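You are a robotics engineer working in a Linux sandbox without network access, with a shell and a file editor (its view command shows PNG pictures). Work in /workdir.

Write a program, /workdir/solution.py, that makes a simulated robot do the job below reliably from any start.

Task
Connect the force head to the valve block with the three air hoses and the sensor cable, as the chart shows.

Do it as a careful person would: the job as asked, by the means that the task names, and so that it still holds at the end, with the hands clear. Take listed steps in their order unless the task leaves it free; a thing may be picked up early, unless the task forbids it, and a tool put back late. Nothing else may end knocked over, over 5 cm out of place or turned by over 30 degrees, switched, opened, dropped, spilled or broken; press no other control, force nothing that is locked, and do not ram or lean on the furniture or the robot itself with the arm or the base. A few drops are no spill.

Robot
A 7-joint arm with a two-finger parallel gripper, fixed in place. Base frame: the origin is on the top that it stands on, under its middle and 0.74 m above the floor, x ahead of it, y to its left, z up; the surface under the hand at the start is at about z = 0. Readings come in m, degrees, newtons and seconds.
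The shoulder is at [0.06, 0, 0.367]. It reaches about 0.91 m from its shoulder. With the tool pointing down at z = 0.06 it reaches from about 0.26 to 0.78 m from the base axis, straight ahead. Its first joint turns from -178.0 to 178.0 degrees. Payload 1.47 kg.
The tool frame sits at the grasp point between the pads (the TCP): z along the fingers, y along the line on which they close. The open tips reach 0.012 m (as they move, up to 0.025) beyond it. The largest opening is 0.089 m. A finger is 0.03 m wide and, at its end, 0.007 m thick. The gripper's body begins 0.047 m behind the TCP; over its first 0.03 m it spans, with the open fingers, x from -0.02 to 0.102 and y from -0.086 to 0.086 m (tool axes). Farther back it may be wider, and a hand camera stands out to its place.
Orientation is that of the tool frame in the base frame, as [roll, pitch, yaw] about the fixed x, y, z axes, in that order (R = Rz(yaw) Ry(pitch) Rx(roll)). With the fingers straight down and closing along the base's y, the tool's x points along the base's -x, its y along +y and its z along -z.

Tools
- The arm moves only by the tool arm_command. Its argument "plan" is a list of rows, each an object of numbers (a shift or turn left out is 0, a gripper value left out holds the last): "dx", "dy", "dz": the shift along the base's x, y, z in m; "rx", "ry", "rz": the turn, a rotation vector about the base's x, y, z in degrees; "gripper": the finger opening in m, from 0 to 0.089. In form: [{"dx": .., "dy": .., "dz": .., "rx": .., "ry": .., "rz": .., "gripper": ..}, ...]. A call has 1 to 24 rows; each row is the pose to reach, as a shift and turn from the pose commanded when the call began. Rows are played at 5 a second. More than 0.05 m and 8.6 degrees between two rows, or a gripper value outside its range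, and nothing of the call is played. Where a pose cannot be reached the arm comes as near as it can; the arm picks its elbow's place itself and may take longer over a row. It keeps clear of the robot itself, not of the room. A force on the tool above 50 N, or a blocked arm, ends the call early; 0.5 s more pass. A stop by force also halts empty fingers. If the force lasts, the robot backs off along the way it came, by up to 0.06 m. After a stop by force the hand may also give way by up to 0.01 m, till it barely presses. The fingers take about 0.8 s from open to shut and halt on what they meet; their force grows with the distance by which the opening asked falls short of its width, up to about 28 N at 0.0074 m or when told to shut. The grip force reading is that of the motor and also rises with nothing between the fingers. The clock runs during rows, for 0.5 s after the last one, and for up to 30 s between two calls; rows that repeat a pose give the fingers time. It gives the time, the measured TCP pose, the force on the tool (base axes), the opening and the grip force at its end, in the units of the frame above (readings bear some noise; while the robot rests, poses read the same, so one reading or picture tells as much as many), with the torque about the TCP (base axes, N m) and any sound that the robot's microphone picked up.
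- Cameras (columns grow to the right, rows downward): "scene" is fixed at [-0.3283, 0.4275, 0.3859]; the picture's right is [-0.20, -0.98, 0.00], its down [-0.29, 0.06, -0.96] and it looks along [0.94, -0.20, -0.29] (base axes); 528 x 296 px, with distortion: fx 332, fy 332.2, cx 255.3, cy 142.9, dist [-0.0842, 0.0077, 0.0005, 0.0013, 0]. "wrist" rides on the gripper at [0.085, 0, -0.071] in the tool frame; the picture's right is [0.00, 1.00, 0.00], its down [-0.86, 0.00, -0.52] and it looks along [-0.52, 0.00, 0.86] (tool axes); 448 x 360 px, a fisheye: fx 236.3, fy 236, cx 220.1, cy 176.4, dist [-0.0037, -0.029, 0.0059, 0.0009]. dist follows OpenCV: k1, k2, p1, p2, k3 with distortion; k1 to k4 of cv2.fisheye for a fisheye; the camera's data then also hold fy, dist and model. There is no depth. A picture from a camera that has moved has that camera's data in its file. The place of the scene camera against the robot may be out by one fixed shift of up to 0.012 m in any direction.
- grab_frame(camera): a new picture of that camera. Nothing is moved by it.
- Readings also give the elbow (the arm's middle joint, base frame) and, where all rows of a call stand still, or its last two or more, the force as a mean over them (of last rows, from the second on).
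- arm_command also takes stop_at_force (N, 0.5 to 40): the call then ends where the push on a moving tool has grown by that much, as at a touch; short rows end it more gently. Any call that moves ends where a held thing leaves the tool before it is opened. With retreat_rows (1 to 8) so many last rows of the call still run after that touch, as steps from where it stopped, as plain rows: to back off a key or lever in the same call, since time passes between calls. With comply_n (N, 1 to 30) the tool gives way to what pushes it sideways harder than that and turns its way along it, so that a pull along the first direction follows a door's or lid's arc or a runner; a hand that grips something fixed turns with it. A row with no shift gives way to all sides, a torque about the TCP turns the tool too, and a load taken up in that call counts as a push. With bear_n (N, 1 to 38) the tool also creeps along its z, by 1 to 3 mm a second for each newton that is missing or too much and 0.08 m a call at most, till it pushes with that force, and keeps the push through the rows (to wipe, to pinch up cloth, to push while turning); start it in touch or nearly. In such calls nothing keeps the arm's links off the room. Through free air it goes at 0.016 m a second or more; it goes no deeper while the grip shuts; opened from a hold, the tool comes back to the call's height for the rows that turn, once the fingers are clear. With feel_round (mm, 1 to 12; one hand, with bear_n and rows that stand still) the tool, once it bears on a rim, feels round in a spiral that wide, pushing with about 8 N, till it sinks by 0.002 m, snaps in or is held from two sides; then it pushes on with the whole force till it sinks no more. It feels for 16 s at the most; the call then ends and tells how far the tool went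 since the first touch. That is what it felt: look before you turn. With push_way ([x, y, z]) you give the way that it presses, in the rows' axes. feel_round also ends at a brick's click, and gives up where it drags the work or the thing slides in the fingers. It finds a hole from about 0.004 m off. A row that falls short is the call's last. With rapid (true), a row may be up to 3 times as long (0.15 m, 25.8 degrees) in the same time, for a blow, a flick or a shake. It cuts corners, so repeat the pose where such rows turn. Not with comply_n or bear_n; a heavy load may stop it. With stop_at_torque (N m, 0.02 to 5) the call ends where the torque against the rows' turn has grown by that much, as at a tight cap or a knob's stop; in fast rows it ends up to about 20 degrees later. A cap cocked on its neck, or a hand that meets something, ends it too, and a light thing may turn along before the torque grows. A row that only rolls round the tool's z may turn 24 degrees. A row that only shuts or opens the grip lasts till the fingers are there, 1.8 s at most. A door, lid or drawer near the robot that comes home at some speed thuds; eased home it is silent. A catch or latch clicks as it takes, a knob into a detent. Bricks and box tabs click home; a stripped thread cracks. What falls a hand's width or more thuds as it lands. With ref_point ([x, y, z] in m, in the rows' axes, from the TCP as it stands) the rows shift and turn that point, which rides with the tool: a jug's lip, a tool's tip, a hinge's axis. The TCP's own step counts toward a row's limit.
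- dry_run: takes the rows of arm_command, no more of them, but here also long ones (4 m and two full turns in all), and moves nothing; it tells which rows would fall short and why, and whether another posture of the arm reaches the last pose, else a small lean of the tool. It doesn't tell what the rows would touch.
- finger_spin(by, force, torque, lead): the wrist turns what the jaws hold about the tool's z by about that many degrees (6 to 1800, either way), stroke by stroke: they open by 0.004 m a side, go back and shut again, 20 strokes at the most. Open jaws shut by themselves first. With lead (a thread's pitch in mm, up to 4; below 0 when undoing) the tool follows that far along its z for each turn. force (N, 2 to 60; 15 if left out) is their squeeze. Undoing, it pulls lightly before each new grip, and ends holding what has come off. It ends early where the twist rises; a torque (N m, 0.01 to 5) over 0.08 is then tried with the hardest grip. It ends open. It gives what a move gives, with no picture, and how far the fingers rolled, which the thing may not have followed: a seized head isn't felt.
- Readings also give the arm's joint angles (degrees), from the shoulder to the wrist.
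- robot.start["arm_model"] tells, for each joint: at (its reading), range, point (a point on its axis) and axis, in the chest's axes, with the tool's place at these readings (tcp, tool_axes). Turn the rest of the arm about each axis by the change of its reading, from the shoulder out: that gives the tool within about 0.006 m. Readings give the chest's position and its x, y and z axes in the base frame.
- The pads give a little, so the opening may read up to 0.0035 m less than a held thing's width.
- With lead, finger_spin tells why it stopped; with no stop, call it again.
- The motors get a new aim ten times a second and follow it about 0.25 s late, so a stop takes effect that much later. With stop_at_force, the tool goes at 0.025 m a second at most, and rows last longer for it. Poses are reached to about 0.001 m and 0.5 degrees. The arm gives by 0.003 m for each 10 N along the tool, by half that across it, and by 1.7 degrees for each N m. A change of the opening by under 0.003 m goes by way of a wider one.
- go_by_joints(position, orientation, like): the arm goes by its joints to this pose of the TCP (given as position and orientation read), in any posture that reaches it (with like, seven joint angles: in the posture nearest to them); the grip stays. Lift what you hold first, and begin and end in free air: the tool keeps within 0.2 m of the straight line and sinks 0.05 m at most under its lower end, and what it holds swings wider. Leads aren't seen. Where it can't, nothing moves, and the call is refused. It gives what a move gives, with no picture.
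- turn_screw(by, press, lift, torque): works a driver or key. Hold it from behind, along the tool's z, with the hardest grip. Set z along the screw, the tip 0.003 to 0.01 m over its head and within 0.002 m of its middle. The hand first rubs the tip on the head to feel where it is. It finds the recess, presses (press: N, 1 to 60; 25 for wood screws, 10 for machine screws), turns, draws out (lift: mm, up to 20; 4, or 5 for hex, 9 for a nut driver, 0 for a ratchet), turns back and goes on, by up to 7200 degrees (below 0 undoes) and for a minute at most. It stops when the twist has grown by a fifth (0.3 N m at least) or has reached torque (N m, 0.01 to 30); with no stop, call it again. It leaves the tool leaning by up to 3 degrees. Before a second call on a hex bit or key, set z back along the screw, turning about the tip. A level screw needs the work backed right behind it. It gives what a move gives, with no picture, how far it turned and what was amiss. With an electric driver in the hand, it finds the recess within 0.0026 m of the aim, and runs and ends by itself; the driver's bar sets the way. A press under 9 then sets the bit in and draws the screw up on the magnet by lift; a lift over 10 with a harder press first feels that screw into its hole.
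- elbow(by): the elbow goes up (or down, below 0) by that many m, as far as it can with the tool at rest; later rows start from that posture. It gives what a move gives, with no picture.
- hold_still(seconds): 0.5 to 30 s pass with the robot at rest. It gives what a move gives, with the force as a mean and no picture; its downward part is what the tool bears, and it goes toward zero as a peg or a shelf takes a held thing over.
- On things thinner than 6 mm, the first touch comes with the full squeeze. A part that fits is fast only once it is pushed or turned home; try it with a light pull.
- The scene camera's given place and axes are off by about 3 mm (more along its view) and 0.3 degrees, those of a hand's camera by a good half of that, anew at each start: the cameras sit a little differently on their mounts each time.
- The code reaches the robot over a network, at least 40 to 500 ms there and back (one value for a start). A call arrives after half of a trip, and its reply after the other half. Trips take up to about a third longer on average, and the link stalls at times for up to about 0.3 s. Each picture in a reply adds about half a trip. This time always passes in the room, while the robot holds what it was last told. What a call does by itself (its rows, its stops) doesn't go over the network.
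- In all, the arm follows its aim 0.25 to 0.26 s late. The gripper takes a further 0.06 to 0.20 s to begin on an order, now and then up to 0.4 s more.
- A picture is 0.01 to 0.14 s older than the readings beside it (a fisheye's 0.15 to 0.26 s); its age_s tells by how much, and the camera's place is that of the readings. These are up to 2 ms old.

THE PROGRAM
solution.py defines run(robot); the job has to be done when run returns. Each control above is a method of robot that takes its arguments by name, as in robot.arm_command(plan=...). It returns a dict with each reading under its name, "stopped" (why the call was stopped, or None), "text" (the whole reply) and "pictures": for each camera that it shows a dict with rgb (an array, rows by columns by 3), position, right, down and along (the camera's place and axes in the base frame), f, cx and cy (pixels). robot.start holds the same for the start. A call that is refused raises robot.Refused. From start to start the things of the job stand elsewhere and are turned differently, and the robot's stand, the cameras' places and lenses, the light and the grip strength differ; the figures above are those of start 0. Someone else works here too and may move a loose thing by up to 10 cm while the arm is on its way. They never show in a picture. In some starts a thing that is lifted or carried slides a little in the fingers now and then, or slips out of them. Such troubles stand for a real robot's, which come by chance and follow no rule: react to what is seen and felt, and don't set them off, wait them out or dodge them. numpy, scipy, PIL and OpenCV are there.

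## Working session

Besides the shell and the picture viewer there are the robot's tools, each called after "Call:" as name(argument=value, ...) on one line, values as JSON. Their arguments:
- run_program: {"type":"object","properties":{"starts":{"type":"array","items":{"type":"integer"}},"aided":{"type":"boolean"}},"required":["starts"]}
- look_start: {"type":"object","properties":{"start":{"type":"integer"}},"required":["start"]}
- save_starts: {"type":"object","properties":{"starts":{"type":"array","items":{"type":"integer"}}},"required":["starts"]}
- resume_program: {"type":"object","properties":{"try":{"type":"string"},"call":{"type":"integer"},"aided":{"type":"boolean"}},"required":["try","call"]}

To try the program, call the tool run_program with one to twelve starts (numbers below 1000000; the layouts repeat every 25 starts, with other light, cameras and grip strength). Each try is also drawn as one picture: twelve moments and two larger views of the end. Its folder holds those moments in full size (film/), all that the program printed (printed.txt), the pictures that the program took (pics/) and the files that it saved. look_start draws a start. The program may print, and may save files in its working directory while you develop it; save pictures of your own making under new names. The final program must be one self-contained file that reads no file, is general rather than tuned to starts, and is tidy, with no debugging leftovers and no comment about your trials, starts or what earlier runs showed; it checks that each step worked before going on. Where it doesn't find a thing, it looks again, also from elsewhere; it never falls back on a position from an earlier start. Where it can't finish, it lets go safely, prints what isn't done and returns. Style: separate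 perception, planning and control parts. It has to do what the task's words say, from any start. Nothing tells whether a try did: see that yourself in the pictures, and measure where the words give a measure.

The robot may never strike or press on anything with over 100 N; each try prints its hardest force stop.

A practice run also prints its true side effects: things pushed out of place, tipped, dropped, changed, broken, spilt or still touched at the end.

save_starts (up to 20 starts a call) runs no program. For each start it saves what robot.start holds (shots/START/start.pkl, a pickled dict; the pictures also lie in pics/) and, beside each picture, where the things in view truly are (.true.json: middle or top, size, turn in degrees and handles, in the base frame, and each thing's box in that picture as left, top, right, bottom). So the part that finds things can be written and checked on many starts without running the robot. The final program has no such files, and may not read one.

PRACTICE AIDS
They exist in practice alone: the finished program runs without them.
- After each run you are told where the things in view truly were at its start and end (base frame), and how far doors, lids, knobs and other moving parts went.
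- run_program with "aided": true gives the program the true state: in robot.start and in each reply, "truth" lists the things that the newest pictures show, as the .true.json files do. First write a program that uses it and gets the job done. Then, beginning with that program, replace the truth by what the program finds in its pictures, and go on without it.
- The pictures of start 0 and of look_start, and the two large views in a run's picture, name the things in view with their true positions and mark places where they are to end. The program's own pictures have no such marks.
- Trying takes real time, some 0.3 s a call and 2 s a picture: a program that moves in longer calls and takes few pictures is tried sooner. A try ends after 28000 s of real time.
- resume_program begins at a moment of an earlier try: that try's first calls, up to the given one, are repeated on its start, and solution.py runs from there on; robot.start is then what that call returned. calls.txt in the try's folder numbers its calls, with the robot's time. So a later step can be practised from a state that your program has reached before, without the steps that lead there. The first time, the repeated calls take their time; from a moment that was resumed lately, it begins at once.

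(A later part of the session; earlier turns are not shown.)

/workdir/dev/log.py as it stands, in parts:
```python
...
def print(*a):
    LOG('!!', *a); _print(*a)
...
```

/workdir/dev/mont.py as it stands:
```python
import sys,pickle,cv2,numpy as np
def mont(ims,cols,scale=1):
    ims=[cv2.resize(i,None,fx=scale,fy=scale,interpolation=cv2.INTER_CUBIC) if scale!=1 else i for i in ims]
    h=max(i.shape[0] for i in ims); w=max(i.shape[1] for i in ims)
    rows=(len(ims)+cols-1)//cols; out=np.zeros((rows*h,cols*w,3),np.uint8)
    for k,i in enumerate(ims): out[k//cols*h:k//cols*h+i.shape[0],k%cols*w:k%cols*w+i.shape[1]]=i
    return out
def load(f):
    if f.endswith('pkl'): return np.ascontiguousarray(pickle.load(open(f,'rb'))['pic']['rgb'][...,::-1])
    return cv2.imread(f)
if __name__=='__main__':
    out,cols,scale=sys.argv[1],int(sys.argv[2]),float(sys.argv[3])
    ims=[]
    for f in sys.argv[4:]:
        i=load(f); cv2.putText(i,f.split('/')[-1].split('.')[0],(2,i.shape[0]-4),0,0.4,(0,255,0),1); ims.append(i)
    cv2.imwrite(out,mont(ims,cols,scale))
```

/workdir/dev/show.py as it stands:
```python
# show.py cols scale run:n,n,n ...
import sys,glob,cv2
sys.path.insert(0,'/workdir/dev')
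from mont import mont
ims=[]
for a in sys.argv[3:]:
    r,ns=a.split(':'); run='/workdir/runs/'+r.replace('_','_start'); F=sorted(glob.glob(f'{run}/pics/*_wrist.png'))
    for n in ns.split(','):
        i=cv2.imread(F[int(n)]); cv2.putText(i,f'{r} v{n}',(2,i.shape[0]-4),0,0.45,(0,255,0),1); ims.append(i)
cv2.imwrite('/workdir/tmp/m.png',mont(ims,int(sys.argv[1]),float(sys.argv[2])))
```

```bash
cd /workdir; for s in 100 108 109 110 111 115 118 123; do echo == $s; awk '/ plan /{c=$4" "$5} / held /{h=$4" "$5" "$6" p"$7" s"$9} / pushed /{print $1,$2,c,h,"d",$4,$5,$6,$7,$8,"F",$9,$10,$11} / sits /{if ($6<0.4 || $8>2 || $8<-2) print}' runs/012_start$s/log.txt | cut -c1-150; done
```

```text
== 100
t71 v13 red -1 0.0134 snap [-0.0002 p-0.0099 s[-0.51 d 0.0134 snap [-0.0002 -0.0099 0.0014] F [-0.51 9.34 0.82]
t116 v17 yellow -1 0.0116 None [0.0000 p-0.0068 s[-1.07 d 0.0116 None [0.0000 -0.0068 0.0024] F [-1.07 11.71 0.83]
t157 v21 blue -1 0.0140 snap [0.0003 p-0.0098 s[-0.87 d 0.0140 snap [0.0003 -0.0098 0.0012] F [-0.87 9.23 0.0400]
t224 v27 black -1 0.0113 snap [0.0004 p-0.0102 s[-1.86 d 0.0113 snap [0.0004 -0.0102 0.0015] F [-1.86 9.67 -0.23]
t292 v33 yellow 1 0.0143 snap [-0.0005 p-0.0075 s[0.0400 d 0.0143 snap [-0.0005 -0.0075 0.0012] F [0.0400 8.21 -0.44]
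t364 v39 red 1 0.0141 snap [-0.0002 p-0.0103 s[-0.15 d 0.0141 snap [-0.0002 -0.0103 0.0013] F [-0.15 8.63 -0.81]
t405 v43 black 1 0.0060 None [-0.0012 p-0.0115 s[-0.59 d 0.0060 None [-0.0012 -0.0115 0.0056] F [-0.59 12.47 0.19]
t525 v60 sits yellow -1 0.52 [-0.22 5.10 0.0000] [0.48 0.87 0.65]
t527 v61 sits yellow -1 0.22 [0.25 4.34 0.0000] [0.0000 0.85 0.58]
t531 v62 sits black 1 0.73 [-3.08 11.14 0.0000] [0.71 0.92 0.86]
t534 v63 sits black 1 0.75 [-3.58 11.36 0.0000] [0.68 0.95 0.88]
t536 v64 sits black 1 0.72 [-4.09 10.79 0.0000] [0.68 0.92 0.87]
t605 v72 blue 1 0.0148 snap [-0.0005 p-0.0101 s[0.81 d 0.0148 snap [-0.0005 -0.0101 0.0012] F [0.81 7.64 -1.10]
t816 v99 black 1 0.0129 snap [-0.0003 p-0.0100 s[-0.34 d 0.0129 snap [-0.0003 -0.0100 0.0015] F [-0.34 8.14 -0.27]
t826 v100 sits yellow -1 0.47 [-1.72 5.28 0.0000] [0.48 0.86 0.59]
t828 v101 sits yellow -1 0.14 [-1.53 4.00 0.0000] [0.0000 0.82 0.55]
t831 v102 sits yellow -1 0.49 [-1.82 4.63 0.0000] [0.47 0.87 0.64]
== 108
t90 v15 blue -1 0.0140 snap [0.0068 p-0.0073 s[-5.48 d 0.0140 snap [0.0068 -0.0073 0.0011] F [-5.48 6.80 2.04]
t200 v23 black -1 0.0083 None [0.0066 p-0.0068 s[-6.40 d 0.0083 None [0.0066 -0.0068 0.0047] F [-6.40 6.99 1.43]
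t266 v29 yellow -1 0.0143 snap [0.0065 p-0.0068 s[-6.21 d 0.0143 snap [0.0065 -0.0068 0.0007] F [-6.21 6.43 1.05]
t311 v33 red -1 0.0142 snap [0.0067 p-0.0069 s[-5.88 d 0.0142 snap [0.0067 -0.0069 0.0008] F [-5.88 6.70 1.68]
t390 v39 yellow 1 0.0142 snap [0.0073 p-0.0071 s[-7.12 d 0.0142 snap [0.0073 -0.0071 0.0010] F [-7.12 5.10 1.99]
t435 v43 black 1 0.0056 None [0.0065 p-0.0061 s[-6.61 d 0.0056 None [0.0065 -0.0061 0.0065] F [-6.61 5.32 0.30]
t474 v47 red 1 0.0139 snap [0.0071 p-0.0068 s[-6.86 d 0.0139 snap [0.0071 -0.0068 0.0010] F [-6.86 5.47 1.37]
t514 v51 blue 1 0.0139 snap [0.0072 p-0.0069 s[-6.74 d 0.0139 snap [0.0072 -0.0069 0.0009] F [-6.74 5.34 1.92]
t524 v52 sits black -1 0.70 [-2.60 5.08 0.0000] [0.70 0.90 0.76]
t527 v53 sits black -1 0.71 [-2.63 5.31 0.0000] [0.70 0.93 0.81]
t530 v54 sits black -1 0.25 [-0.44 3.35 0.0000] [0.0000 0.90 0.83]
t538 v57 sits black 1 0.74 [-7.94 2.93 0.0000] [0.68 0.94 0.87]
t708 v79 black 1 0.0125 snap [0.0077 p-0.0128 s[-6.27 d 0.0125 snap [0.0077 -0.0128 0.0022] F [-6.27 5.68 0.66]
t719 v80 sits black -1 0.67 [-2.48 5.44 0.0000] [0.70 0.88 0.79]
t721 v81 sits black -1 0.71 [-3.04 5.98 0.0000] [0.69 0.93 0.82]
t724 v82 sits black -1 0.20 [-0.56 3.98 0.0000] [0.0000 0.83 0.82]
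t727 v83 sits red 1 -0.59 [3.75 -3.65 0.0000] [0.53 0.0004 0.52]
t730 v84 sits red 1 -0.42 [3.26 -3.19 0.0000] [0.61 0.0015 0.85]
t733 v85 sits red 1 -0.43 [3.10 -3.49 0.0000] [0.59 0.0015 0.85]
t799 v92 red 1 0.0145 snap [0.0071 p-0.0069 s[-7.07 d 0.0145 snap [0.0071 -0.0069 0.0005] F [-7.07 4.84 2.00]
t810 v93 sits black -1 0.69 [-2.34 5.37 0.0000] [0.70 0.90 0.77]
t813 v94 sits black -1 0.70 [-2.74 5.37 0.0000] [0.68 0.93 0.82]
t815 v95 sits black -1 0.25 [-0.64 3.80 0.0000] [0.0000 0.90 0.85]
== 109
t124 v18 red -1 0.0161 snap [0.0001 p-0.0119 s[-0.92 d 0.0161 snap [0.0001 -0.0119 0.0011] F [-0.92 12.21 -0.25]
t204 v24 blue -1 0.0159 snap [0.0005 p-0.0077 s[-0.92 d 0.0159 snap [0.0005 -0.0077 0.0007] F [-0.92 8.89 -0.58]
t308 v38 black -1 0.0141 snap [0.0004 p-0.0154 s[-0.75 d 0.0141 snap [0.0004 -0.0154 -0.0004] F [-0.75 13.72 0.69]
t455 v59 yellow 1 0.0157 snap [-0.0006 p-0.0101 s[0.41 d 0.0157 snap [-0.0006 -0.0101 0.0005] F [0.41 8.16 -0.26]
t501 v63 black 1 0.0082 None [0.0000 p-0.0121 s[-0.0500 d 0.0082 None [0.0000 -0.0121 0.0059] F [-0.0500 11.26 0.18]
t584 v71 red 1 0.0155 snap [-0.0002 p-0.0103 s[0.27 d 0.0155 snap [-0.0002 -0.0103 0.0014] F [0.27 7.68 -1.40]
t661 v77 blue 1 0.0156 snap [0.0027 p-0.0160 s[-0.25 d 0.0156 snap [0.0027 -0.0160 0.0003] F [-0.25 9.06 -0.51]
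t676 v79 sits black 1 0.79 [-2.42 6.20 0.0000] [0.69 0.94 0.86]
t679 v80 sits black 1 0.78 [-2.66 6.11 0.0000] [0.67 0.95 0.86]
t682 v81 sits black 1 0.78 [-1.66 6.31 0.0000] [0.71 0.95 0.86]
t813 v100 black 1 0.0139 snap [-0.0004 p-0.0112 s[-0.78 d 0.0139 snap [-0.0004 -0.0112 0.0015] F [-0.78 8.45 -0.65]
t828 v102 sits blue 1 0.59 [-1.33 2.55 0.0000] [0.62 0.88 0.68]
t850 v107 sits blue 1 0.58 [-1.22 2.49 0.0000] [0.63 0.88 0.65]
== 110
t121 v17 yellow -1 0.0154 snap [-0.0003 p-0.0072 s[-0.44 d 0.0154 snap [-0.0003 -0.0072 0.0014] F [-0.44 8.47 0.0500]
t176 v22 red -1 0.0151 snap [-0.0003 p-0.0100 s[-0.59 d 0.0151 snap [-0.0003 -0.0100 0.0011] F [-0.59 8.74 0.51]
t341 v37 black -1 [0.32 -1.16 0.93] p0 s0.70 d 0.0087 None [-0.0009 -0.0125 0.0029] F [-0.80 10.64 0.37]
t426 v43 blue -1 [0.29 0.23 -0.28] p0 s0.65 d 0.0132 None [0.0007 -0.0046 -0.0012] F [-1.07 7.21 -0.47]
== 111
t156 v20 yellow -1 0.0115 None [0.0064 p-0.0064 s[-7.34 d 0.0115 None [0.0064 -0.0064 0.0031] F [-7.34 7.68 2.39]
t201 v24 red -1 0.0140 snap [0.0054 p-0.0051 s[-6.60 d 0.0140 snap [0.0054 -0.0051 0.0012] F [-6.60 6.01 1.44]
t247 v28 blue -1 0.0145 snap [0.0066 p-0.0075 s[-5.35 d 0.0145 snap [0.0066 -0.0075 0.0008] F [-5.35 7.06 1.22]
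t350 v36 black -1 0.0144 snap [0.0068 p-0.0072 s[-5.72 d 0.0144 snap [0.0068 -0.0072 0.0009] F [-5.72 6.99 1.33]
t453 v45 yellow 1 0.0117 None [0.0051 p-0.0063 s[-7.07 d 0.0117 None [0.0051 -0.0063 0.0042] F [-7.07 4.84 1.01]
t601 v66 red 1 0.0149 snap [0.0074 p-0.0070 s[-6.76 d 0.0149 snap [0.0074 -0.0070 0.0008] F [-6.76 5.12 0.13]
t670 v72 blue 1 0.0150 snap [0.0074 p-0.0071 s[-6.77 d 0.0150 snap [0.0074 -0.0071 0.0007] F [-6.77 5.18 0.85]
t770 v80 black 1 0.0058 None [0.0069 p-0.0064 s[-7.59 d 0.0058 None [0.0069 -0.0064 0.0057] F [-7.59 6.55 1.29]
t779 v81 sits yellow -1 0.54 [-4.49 3.83 0.0000] [0.47 0.91 0.60]
t782 v82 sits yellow -1 0.16 [-3.61 2.89 0.0000] [0.0000 0.87 0.51]
t784 v83 sits yellow -1 0.53 [-4.10 3.40 0.0000] [0.46 0.92 0.57]
t788 v84 sits black 1 0.72 [-8.15 3.42 0.0000] [0.69 0.92 0.85]
t788 v84 sits yellow 1 0.49 [-3.65 6.52 0.0000] [0.48 0.90 0.54]
t790 v85 sits black 1 0.72 [-8.39 3.27 0.0000] [0.68 0.92 0.89]
t790 v85 sits yellow 1 0.49 [-3.20 6.72 0.0000] [0.45 0.89 0.57]
t793 v86 sits black 1 0.74 [-7.58 4.05 0.0000] [0.71 0.92 0.90]
t793 v86 sits yellow 1 0.12 [-2.54 6.58 0.0000] [0.0000 0.81 0.54]
t944 v105 yellow -1 0.0059 None [0.0054 p-0.0048 s[-6.03 d 0.0059 None [0.0054 -0.0048 -0.0044] F [-6.03 6.38 -1.49]
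t954 v105 yellow -1 0.0066 None [0.0051 p-0.0049 s[-5.62 d 0.0066 None [0.0051 -0.0049 -0.0038] F [-5.62 7.08 -0.73]
t1056 v114 yellow -1 0.0150 snap [0.0050 p-0.0055 s[-6.48 d 0.0150 snap [0.0050 -0.0055 0.0008] F [-6.48 5.71 1.05]
t1359 v148 yellow 1 0.0150 snap [0.0075 p-0.0073 s[-7.02 d 0.0150 snap [0.0075 -0.0073 0.0009] F [-7.02 4.85 0.91]
t1398 v152 black 1 0.0125 snap [0.0070 p-0.0071 s[-7.28 d 0.0125 snap [0.0070 -0.0071 0.0008] F [-7.28 5.04 1.44]
== 115
t111 v17 red -1 0.0156 snap [0.0000 p-0.0076 s[-1.43 d 0.0156 snap [0.0000 -0.0076 0.0011] F [-1.43 8.27 0.0400]
t218 v27 yellow -1 0.0154 snap [0.0000 p-0.0116 s[-0.22 d 0.0154 snap [0.0000 -0.0116 0.0007] F [-0.22 10.23 -1.58]
t263 v31 black -1 0.0103 None [0.0004 p-0.0130 s[-0.36 d 0.0103 None [0.0004 -0.0130 0.0013] F [-0.36 11.70 0.84]
t471 v74 yellow 1 0.0153 snap [-0.0003 p-0.0105 s[0.12 d 0.0153 snap [-0.0003 -0.0105 0.0009] F [0.12 8.90 0.15]
t543 v80 black 1 0.0077 None [-0.0006 p-0.0117 s[-0.15 d 0.0077 None [-0.0006 -0.0117 0.0059] F [-0.15 11.91 0.25]
t881 v115 sits black -1 0.71 [1.34 3.96 0.0000] [0.70 0.91 0.78]
t885 v116 sits black 1 0.74 [-2.51 6.53 0.0000] [0.70 0.91 0.82]
t887 v117 sits black 1 0.75 [-2.62 7.38 0.0000] [0.69 0.94 0.82]
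t890 v118 sits black 1 0.77 [-1.76 7.01 0.0000] [0.71 0.95 0.85]
t988 v129 blue -1 0.0155 snap [-0.0001 p-0.0100 s[-0.87 d 0.0155 snap [-0.0001 -0.0100 0.0005] F [-0.87 7.32 1.11]
t1094 v141 black 1 0.0079 None [-0.0004 p-0.0117 s[0.47 d 0.0079 None [-0.0004 -0.0117 0.0051] F [0.47 11.28 0.51]
t1316 v172 blue 1 0.0148 snap [-0.0002 p-0.0100 s[-0.0500 d 0.0148 snap [-0.0002 -0.0100 0.0011] F [-0.0500 7.89 0.89]
t1353 v179 sits black -1 0.71 [1.23 3.88 0.0000] [0.70 0.91 0.77]
t1357 v180 sits black 1 0.76 [-2.93 6.59 0.0000] [0.70 0.93 0.82]
t1359 v181 sits black 1 0.76 [-2.56 6.89 0.0000] [0.68 0.95 0.84]
t1362 v182 sits black 1 0.76 [-2.39 6.73 0.0000] [0.70 0.95 0.86]
== 118
t100 v17 red -1 0.0143 snap [-0.0001 p-0.0107 s[-1.68 d 0.0143 snap [-0.0001 -0.0107 0.0009] F [-1.68 8.85 -0.18]
t148 v22 blue -1 0.0145 snap [0.0003 p-0.0107 s[-1.30 d 0.0145 snap [0.0003 -0.0107 0.0007] F [-1.30 9.77 0.53]
t230 v30 black -1 0.0122 snap [0.0003 p-0.0122 s[-2.06 d 0.0122 snap [0.0003 -0.0122 0.0011] F [-2.06 9.21 0.0800]
t301 v37 yellow -1 0.0119 None [-0.0001 p-0.0115 s[-1.10 d 0.0119 None [-0.0001 -0.0115 0.0052] F [-1.10 10.95 -0.42]
t376 v43 yellow 1 0.0115 None [-0.0007 p-0.0082 s[0.0200 d 0.0115 None [-0.0007 -0.0082 0.0028] F [0.0200 12.43 -0.80]
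t448 v49 black 1 0.0140 snap [-0.0006 p-0.0104 s[-0.55 d 0.0140 snap [-0.0006 -0.0104 0.0011] F [-0.55 8.50 0.46]
t833 v108 sits blue -1 -0.61 [0.11 -4.83 0.0000] [0.49 0.0206 0.42]
t833 v108 sits yellow -1 0.56 [0.81 4.80 0.0000] [0.48 0.91 0.59]
t836 v109 sits blue -1 -0.55 [0.28 -3.92 0.0000] [0.53 0.0114 0.52]
t838 v110 sits blue -1 -0.58 [-0.0028 -3.45 0.0000] [0.52 0.0204 0.44]
t842 v111 sits yellow 1 0.55 [-2.53 5.35 0.0000] [0.47 0.91 0.58]
t844 v112 sits yellow 1 0.53 [-2.18 5.39 0.0000] [0.44 0.92 0.57]
t846 v113 sits yellow 1 0.21 [-2.67 5.06 0.0000] [0.0000 0.86 0.55]
t965 v132 yellow 1 0.0144 snap [-0.0039 p-0.0146 s[-0.0500 d 0.0144 snap [-0.0039 -0.0146 0.0019] F [-0.0500 8.37 0.11]
t1291 v181 sits yellow -1 0.54 [0.58 5.06 0.0000] [0.48 0.90 0.60]
t1294 v182 sits yellow -1 0.23 [0.53 4.19 0.0000] [0.0000 0.87 0.56]
t1514 v234 sits yellow -1 0.54 [0.48 5.56 0.0000] [0.47 0.90 0.58]
t1517 v235 sits yellow -1 0.24 [1.14 4.36 0.0000] [0.0000 0.89 0.53]
== 123
t92 v13 blue -1 0.0144 snap [0.0002 p-0.0097 s[-1.56 d 0.0144 snap [0.0002 -0.0097 0.0020] F [-1.56 8.89 -0.53]
t143 v17 yellow -1 0.0147 snap [-0.0002 p-0.0096 s[-1.06 d 0.0147 snap [-0.0002 -0.0096 0.0013] F [-1.06 8.76 0.20]
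t222 v23 red -1 0.0144 snap [0.0001 p-0.0095 s[-1.14 d 0.0144 snap [0.0001 -0.0095 0.0012] F [-1.14 8.89 -0.22]
t269 v27 black -1 0.0092 None [0.0001 p-0.0095 s[-2.09 d 0.0092 None [0.0001 -0.0095 0.0061] F [-2.09 10.85 0.83]
t317 v31 yellow 1 0.0151 snap [0.0002 p-0.0148 s[-0.34 d 0.0151 snap [0.0002 -0.0148 0.0000] F [-0.34 8.41 -1.00]
t400 v37 blue 1 0.0158 snap [-0.0004 p-0.0107 s[0.86 d 0.0158 snap [-0.0004 -0.0107 0.0016] F [0.86 8.40 -1.26]
t449 v41 red 1 0.0170 snap [-0.0002 p-0.0147 s[0.45 d 0.0170 snap [-0.0002 -0.0147 -0.0012] F [0.45 8.14 -0.64]
t527 v47 black 1 0.0084 None [-0.0010 p-0.0099 s[0.0100 d 0.0084 None [-0.0010 -0.0099 0.0042] F [0.0100 11.77 0.61]
t537 v48 sits black -1 0.75 [-0.24 7.44 0.0000] [0.72 0.90 0.80]
t540 v49 sits black -1 0.79 [-0.11 7.88 0.0000] [0.69 0.95 0.86]
t543 v50 sits black -1 0.37 [-0.59 4.90 0.0000] [0.0000 0.95 0.86]
t547 v51 sits black 1 0.77 [-2.56 6.59 0.0000] [0.70 0.92 0.85]
t550 v52 sits black 1 0.77 [-2.34 6.75 0.0000] [0.68 0.95 0.88]
t553 v53 sits black 1 0.77 [-2.22 6.58 0.0000] [0.68 0.95 0.86]
t765 v89 sits black -1 0.74 [0.25 6.86 0.0000] [0.72 0.89 0.82]
t768 v90 sits black -1 0.76 [0.55 7.05 0.0000] [0.68 0.94 0.86]
t771 v91 sits black -1 0.43 [0.38 5.17 0.0000] [0.0000 0.96 0.85]
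t890 v103 black -1 0.0090 None [-0.0008 p-0.0106 s[-1.14 d 0.0090 None [-0.0008 -0.0106 0.0076] F [-1.14 11.29 0.68]
t1111 v129 sits black -1 -0.40 [-0.13 -4.50 0.0000] [0.50 0.28 0.27]
t1114 v130 sits black -1 -0.11 [0.0933 -4.49 0.0000] [0.53 0.36 0.52]
t1118 v131 sits black -1 -0.0454 [0.75 -6.89 0.0000] [0.0000 0.0000 0.38]
t1121 v132 sits blue 1 -0.54 [0.62 -5.68 0.0000] [0.53 0.0173 0.61]
t1125 v133 sits blue 1 -0.0670 [-0.61 -2.94 0.0000] [0.0000 0.0039 0.68]
t1128 v134 sits blue 1 -0.40 [0.38 -4.66 0.0000] [0.59 0.0124 0.88]
```

```bash
cd /workdir && cat > dev/ins.py <<'E'
import sys,re,glob
for run in sys.argv[1:]:
  for d in sorted(glob.glob('/workdir/runs/'+run.replace('_','_start'))):
    print('==',d[-8:])
    for l in open(d+'/log.txt'):
        w=l.replace('[',' ').replace(']',' ').split()
        if len(w)<4: continue
        if w[2]=='plan': c=w[3][:3]+w[4]; r=re.search(r' r(-?\d+)\)',l).group(1)
        if w[2]=='astride': a=f'{w[1]} x{float(w[3]):.1f} p{w[4]} s{float(w[5]):.2f}'
        if w[2]=='grip': g=w[-1]
        if w[2]=='held': h=f'{w[1]} dz{float(w[5]):.1f} p{w[6]} s{float(w[8]):.2f}'
        if w[2]=='pushed' and (w[4]!='snap' or len(sys.argv)<3 and '*' not in run): print(c,'r'+r,a,'w'+g,'|',h,'| d',w[3],w[4],'z',w[7])
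E
python dev/ins.py '012_*'; python dev/ins.py 012_100; grep -n -A14 'feel_round' runs/012_start100/replies.txt | grep -v 'chest\|elbow\|joint' | sed -n '12,24p;72,84p' | cut -c1-200
```

```text
== start100
yel-1 r60 v16 x2.0 p0 s0.49 w0.0149 | v17 dz0.2 p0 s0.49 | d 0.0116 None z 0.0024
bla1 r0 v42 x-0.7 p6 s0.88 w0.0155 | v43 dz0.5 p0 s0.77 | d 0.0060 None z 0.0056
== start108
bla-1 r0 v22 x0.2 p0 s0.81 w0.0150 | v23 dz1.5 p0 s0.66 | d 0.0083 None z 0.0047
bla1 r0 v42 x-1.6 p6 s0.89 w0.0159 | v43 dz1.4 p0 s0.73 | d 0.0056 None z 0.0065
== start109
bla1 r0 v62 x0.1 p6 s0.88 w0.0155 | v63 dz1.1 p0 s0.75 | d 0.0082 None z 0.0059
== start110
bla-1 r20 v36 x-0.8 p6 s0.89 w0.0149 | v37 dz0.9 p0 s0.70 | d 0.0087 None z 0.0029
blu-1 r0 v42 x1.1 p0 s0.57 w0.0148 | v43 dz-0.3 p0 s0.65 | d 0.0132 None z -0.0012
== start111
yel-1 r50 v19 x-8.9 p0 s0.61 w0.0144 | v20 dz0.0 p0 s0.52 | d 0.0115 None z 0.0031
yel1 r0 v44 x3.4 p0 s0.55 w0.0146 | v45 dz0.2 p0 s0.51 | d 0.0117 None z 0.0042
bla1 r0 v79 x-0.4 p6 s0.89 w0.0145 | v80 dz0.0 p0 s0.72 | d 0.0058 None z 0.0057
yel-1 r0 v104 x2.6 p-12 s0.44 w0.0149 | v105 dz-0.5 p18 s0.53 | d 0.0059 None z -0.0044
yel-1 r0 v104 x2.6 p-12 s0.44 w0.0149 | v105 dz-0.5 p18 s0.53 | d 0.0066 None z -0.0038
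== start115
bla-1 r0 v30 x-1.4 p6 s0.90 w0.0148 | v31 dz0.5 p0 s0.71 | d 0.0103 None z 0.0013
bla1 r0 v79 x-1.4 p6 s0.89 w0.0146 | v80 dz0.2 p0 s0.71 | d 0.0077 None z 0.0059
bla1 r0 v140 x-1.2 p6 s0.88 w0.0162 | v141 dz0.8 p0 s0.75 | d 0.0079 None z 0.0051
== start118
yel-1 r0 v36 x1.9 p0 s0.59 w0.0148 | v37 dz0.4 p0 s0.53 | d 0.0119 None z 0.0052
yel1 r0 v42 x1.9 p0 s0.57 w0.0155 | v43 dz-0.5 p0 s0.56 | d 0.0115 None z 0.0028
== start123
bla-1 r0 v26 x2.0 p0 s0.72 w0.0147 | v27 dz1.4 p0 s0.64 | d 0.0092 None z 0.0061
bla1 r0 v46 x0.3 p6 s0.89 w0.0157 | v47 dz0.1 p0 s0.77 | d 0.0084 None z 0.0042
bla-1 r0 v102 x0.6 p0 s0.75 w0.0150 | v103 dz1.5 p0 s0.60 | d 0.0090 None z 0.0076
== start100
red-1 r0 v12 x1.4 p0 s0.41 w0.0148 | v13 dz0.3 p0 s0.44 | d 0.0134 snap z 0.0014
yel-1 r60 v16 x2.0 p0 s0.49 w0.0149 | v17 dz0.2 p0 s0.49 | d 0.0116 None z 0.0024
blu-1 r0 v20 x0.7 p0 s0.56 w0.0148 | v21 dz0.4 p0 s0.51 | d 0.0140 snap z 0.0012
bla-1 r0 v26 x0.1 p0 s0.81 w0.0152 | v27 dz1.3 p0 s0.73 | d 0.0113 snap z 0.0015
yel1 r0 v32 x0.6 p0 s0.59 w0.0159 | v33 dz0.3 p0 s0.54 | d 0.0143 snap z 0.0012
red1 r0 v38 x2.3 p0 s0.51 w0.0155 | v39 dz-0.1 p0 s0.50 | d 0.0141 snap z 0.0013
bla1 r0 v42 x-0.7 p6 s0.88 w0.0155 | v43 dz0.5 p0 s0.77 | d 0.0060 None z 0.0056
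blu1 r0 v71 x0.6 p0 s0.65 w0.0162 | v72 dz-0.0 p0 s0.58 | d 0.0148 snap z 0.0012
bla1 r0 v98 x1.2 p0 s0.83 w0.0153 | v99 dz0.2 p0 s0.75 | d 0.0129 snap z 0.0015
588:--- 0.403 0.141 0.073 h-90 None {'bear_n': 25, 'feel_round': 6, 'push_way': [-0.0006591501835021998, -0.9999997827604942, 0.0]}
589-time_s: 115.7
590-position: [0.4031, 0.1269, 0.0766]
591-orientation: [-179.6, -5.8, 90.1]
592-wrist_force: [-0.5, 2.1, -0.8]
593-mean force: [-1.07, 11.71, 0.83]
594-torque: [-0.23, -0.04, -0.01]
595-width: 0.0149
596-finger_force: 27.8
600-the tool went since the first touch: [0.0, -0.0068, 0.0024]
--
834:--- 0.319 0.142 0.073 h-89 None {'bear_n': 25, 'feel_round': 6, 'push_way': [-0.0006591501835021998, -0.9999997827604942, 0.0]}
835-time_s: 157.1
2337-mean force: [-0.59, 12.47, 0.19]
2338-torque: [-0.21, 0.04, -0.02]
2339-width: 0.0152
2340-finger_force: 27.5
2344-the tool went since the first touch: [-0.0012, -0.0115, 0.0056]
--
3276:--- 0.674 0.142 0.073 h-91 None {'bear_n': 25, 'feel_round': 6, 'push_way': [0.0009209230526789578, -0.9999995759502757, 0.0]}
3277-time_s: 604.8
3278-position: [0.6723, 0.1248, 0.0739]
3279-orientation: [179.4, -3.3, 90.8]
3280-wrist_force: [0.4, 0.8, -1.2]
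3281-mean force: [0.81, 7.64, -1.1]
3282-torque: [-0.07, -0.03, -0.08]
```

```bash
cd /workdir && grep ' plan \|!!' runs/012_start110/log.txt | cut -c1-140; grep ' plan \|!!' runs/012_start118/log.txt | cut -c1-140 | head -22;  grep ' plan \|!!' runs/012_start115/log.txt | cut -c1-140 | head -7; python dev/show.py 4 0.88 012_110:10,14,18,23,26,30,34,38 012_118:10,14,18,23 012_115:10,14,18,24
```

```text
t52 v11 plan yellow -1 G(0.351 0.185 0.025 h-170 st0.077 f-170 r0) G(0.281 0.201 0.025 h-170 st0.077 f-170 r0)
t87 v14 plan yellow -1 G(0.237 0.193 0.025 h-166 st0.035 f-166 r0) None
t141 v19 plan red -1 G(0.311 0.293 0.025 h-177 st0.035 f-177 r0) None
t193 v24 plan blue -1 G(0.194 0.239 0.025 h-176 st0.093 f-176 r0) G(0.266 0.237 0.025 h-161 st0.093 f-161 r0)
t227 v27 plan blue -1 G(0.209 0.220 0.025 h-163 st0.035 f-163 r0) None
t233 v28 !! Trouble with the blue lead's plug on the near block: another lead is in the way.
t243 v30 plan black -1 G(0.473 0.140 0.025 h-179 st0.341 f-179 r0) G(0.556 0.215 0.025 h-194 st0.341 f-194 r0)
t274 v32 plan black -1 G(0.446 0.217 0.025 h-176 st0.229 f-176 r0) G(0.417 0.305 0.025 h-191 st0.229 f-191 r0)
t306 v34 plan black -1 G(0.251 0.216 0.025 h-140 st0.035 f-140 r20) None
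t351 v38 plan blue -1 G(0.240 0.238 0.025 h-155 st0.077 f-155 r0) G(0.267 0.273 0.025 h-170 st0.077 f-170 r0)
t380 v40 plan blue -1 G(0.219 0.264 0.025 h-171 st0.035 f-171 r0) None
t444 v43 !! Stopped: the arm fell short of a pose
t444 v43 !! Not done: the yellow lead's plug on the far block; the red lead's plug on the far block; the blue lead's plug on the far block; 
t48 v11 plan yellow -1 G(0.442 0.146 0.025 h-90 st0.093 f-90 r0) G(0.448 0.237 0.025 h-180 st0.093 f-180 r0)
t58 v12 !! Trouble with the yellow lead's plug on the near block: the fingers came down on something.
t70 v14 plan red -1 G(0.155 0.317 0.025 h-187 st0.035 f-187 r0) None
t118 v19 plan blue -1 G(0.195 0.357 0.025 h-186 st0.035 f-186 r0) None
t166 v24 plan black -1 G(0.226 0.218 0.025 h-191 st0.077 f-191 r0) G(0.252 0.208 0.025 h-176 st0.077 f-176 r0)
t201 v27 plan black -1 G(0.210 0.206 0.025 h-177 st0.035 f-177 r0) None
t248 v32 plan yellow -1 G(0.448 0.168 0.025 h-97 st0.117 f-97 r0) G(0.478 0.248 0.025 h-127 st0.117 f-127 r0)
t272 v34 plan yellow -1 G(0.418 0.172 0.025 h-107 st0.035 f-107 r0) None
t312 v38 plan yellow 1 G(0.638 0.265 0.025 h2 st0.221 f2 r0) G(0.331 0.269 0.025 h2 st0.221 f2 r0)
t344 v40 plan yellow 1 G(0.533 0.277 0.025 h-8 st0.035 f-8 r0) None
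t388 v44 plan black 1 G(0.487 0.228 0.025 h-13 st0.245 f-13 r0) G(0.460 0.267 0.025 h2 st0.245 f2 r0)
t417 v46 plan black 1 G(0.664 0.216 0.025 h-20 st0.035 f-20 r0) None
t462 v50 plan red 1 G(0.519 0.320 0.025 h1 st0.245 f1 r0) G(0.368 0.305 0.025 h1 st0.245 f1 r0)
t500 v53 plan red 1 G(0.334 0.318 0.025 h-112 st0.293 f68 r0) G(0.341 0.305 0.025 h-127 st0.293 f53 r0)
t506 v54 !! Trouble with the red lead's plug on the far block: it cannot be taken where it was seen.
t516 v56 plan blue 1 G(0.334 0.318 0.025 h-108 st0.293 f61 r0) G(0.283 0.278 0.025 h-123 st0.293 f46 r0)
t522 v57 !! Trouble with the blue lead's plug on the far block: it cannot be taken where it was seen.
t534 v59 plan red 1 G(0.352 0.206 0.025 h-70 st0.405 f110 r0) G(0.358 0.185 0.025 h-85 st0.405 f95 r0)
t550 v61 !! Trouble with the red lead's plug on the far block: the fingers did not close on it alone.
t563 v63 plan red 1 G(0.344 0.341 0.025 h-111 st0.269 f69 r0) G(0.337 0.320 0.025 h-126 st0.269 f54 r0)
t568 v64 !! Trouble with the red lead's plug on the far block: it cannot be taken where it was seen.
t580 v66 plan blue 1 G(0.315 0.247 0.025 h-82 st0.365 f87 r0) G(0.279 0.229 0.025 h-97 st0.365 f72 r0)
t40 v10 plan red -1 G(0.204 0.258 0.025 h-165 st0.077 f-165 r0) G(0.250 0.246 0.025 h-165 st0.077 f-165 r0)
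t46 v11 !! Trouble with the red lead's plug on the near block: another lead is in the way.
t50 v12 plan red -1 G(0.227 0.266 0.025 h-163 st0.101 f-163 r0) G(0.258 0.291 0.025 h-193 st0.101 f-193 r0)
t78 v14 plan red -1 G(0.189 0.309 0.025 h-197 st0.035 f-197 r-8) None
t123 v18 plan yellow -1 G(0.335 0.251 0.025 h-165 st0.035 f-165 r60) None
t132 v19 !! Trouble with the yellow lead's plug on the near block: the fingers came down on something.
t139 v20 plan black -1 G(0.321 0.230 0.025 h-183 st0.035 f-183 r30) None
```

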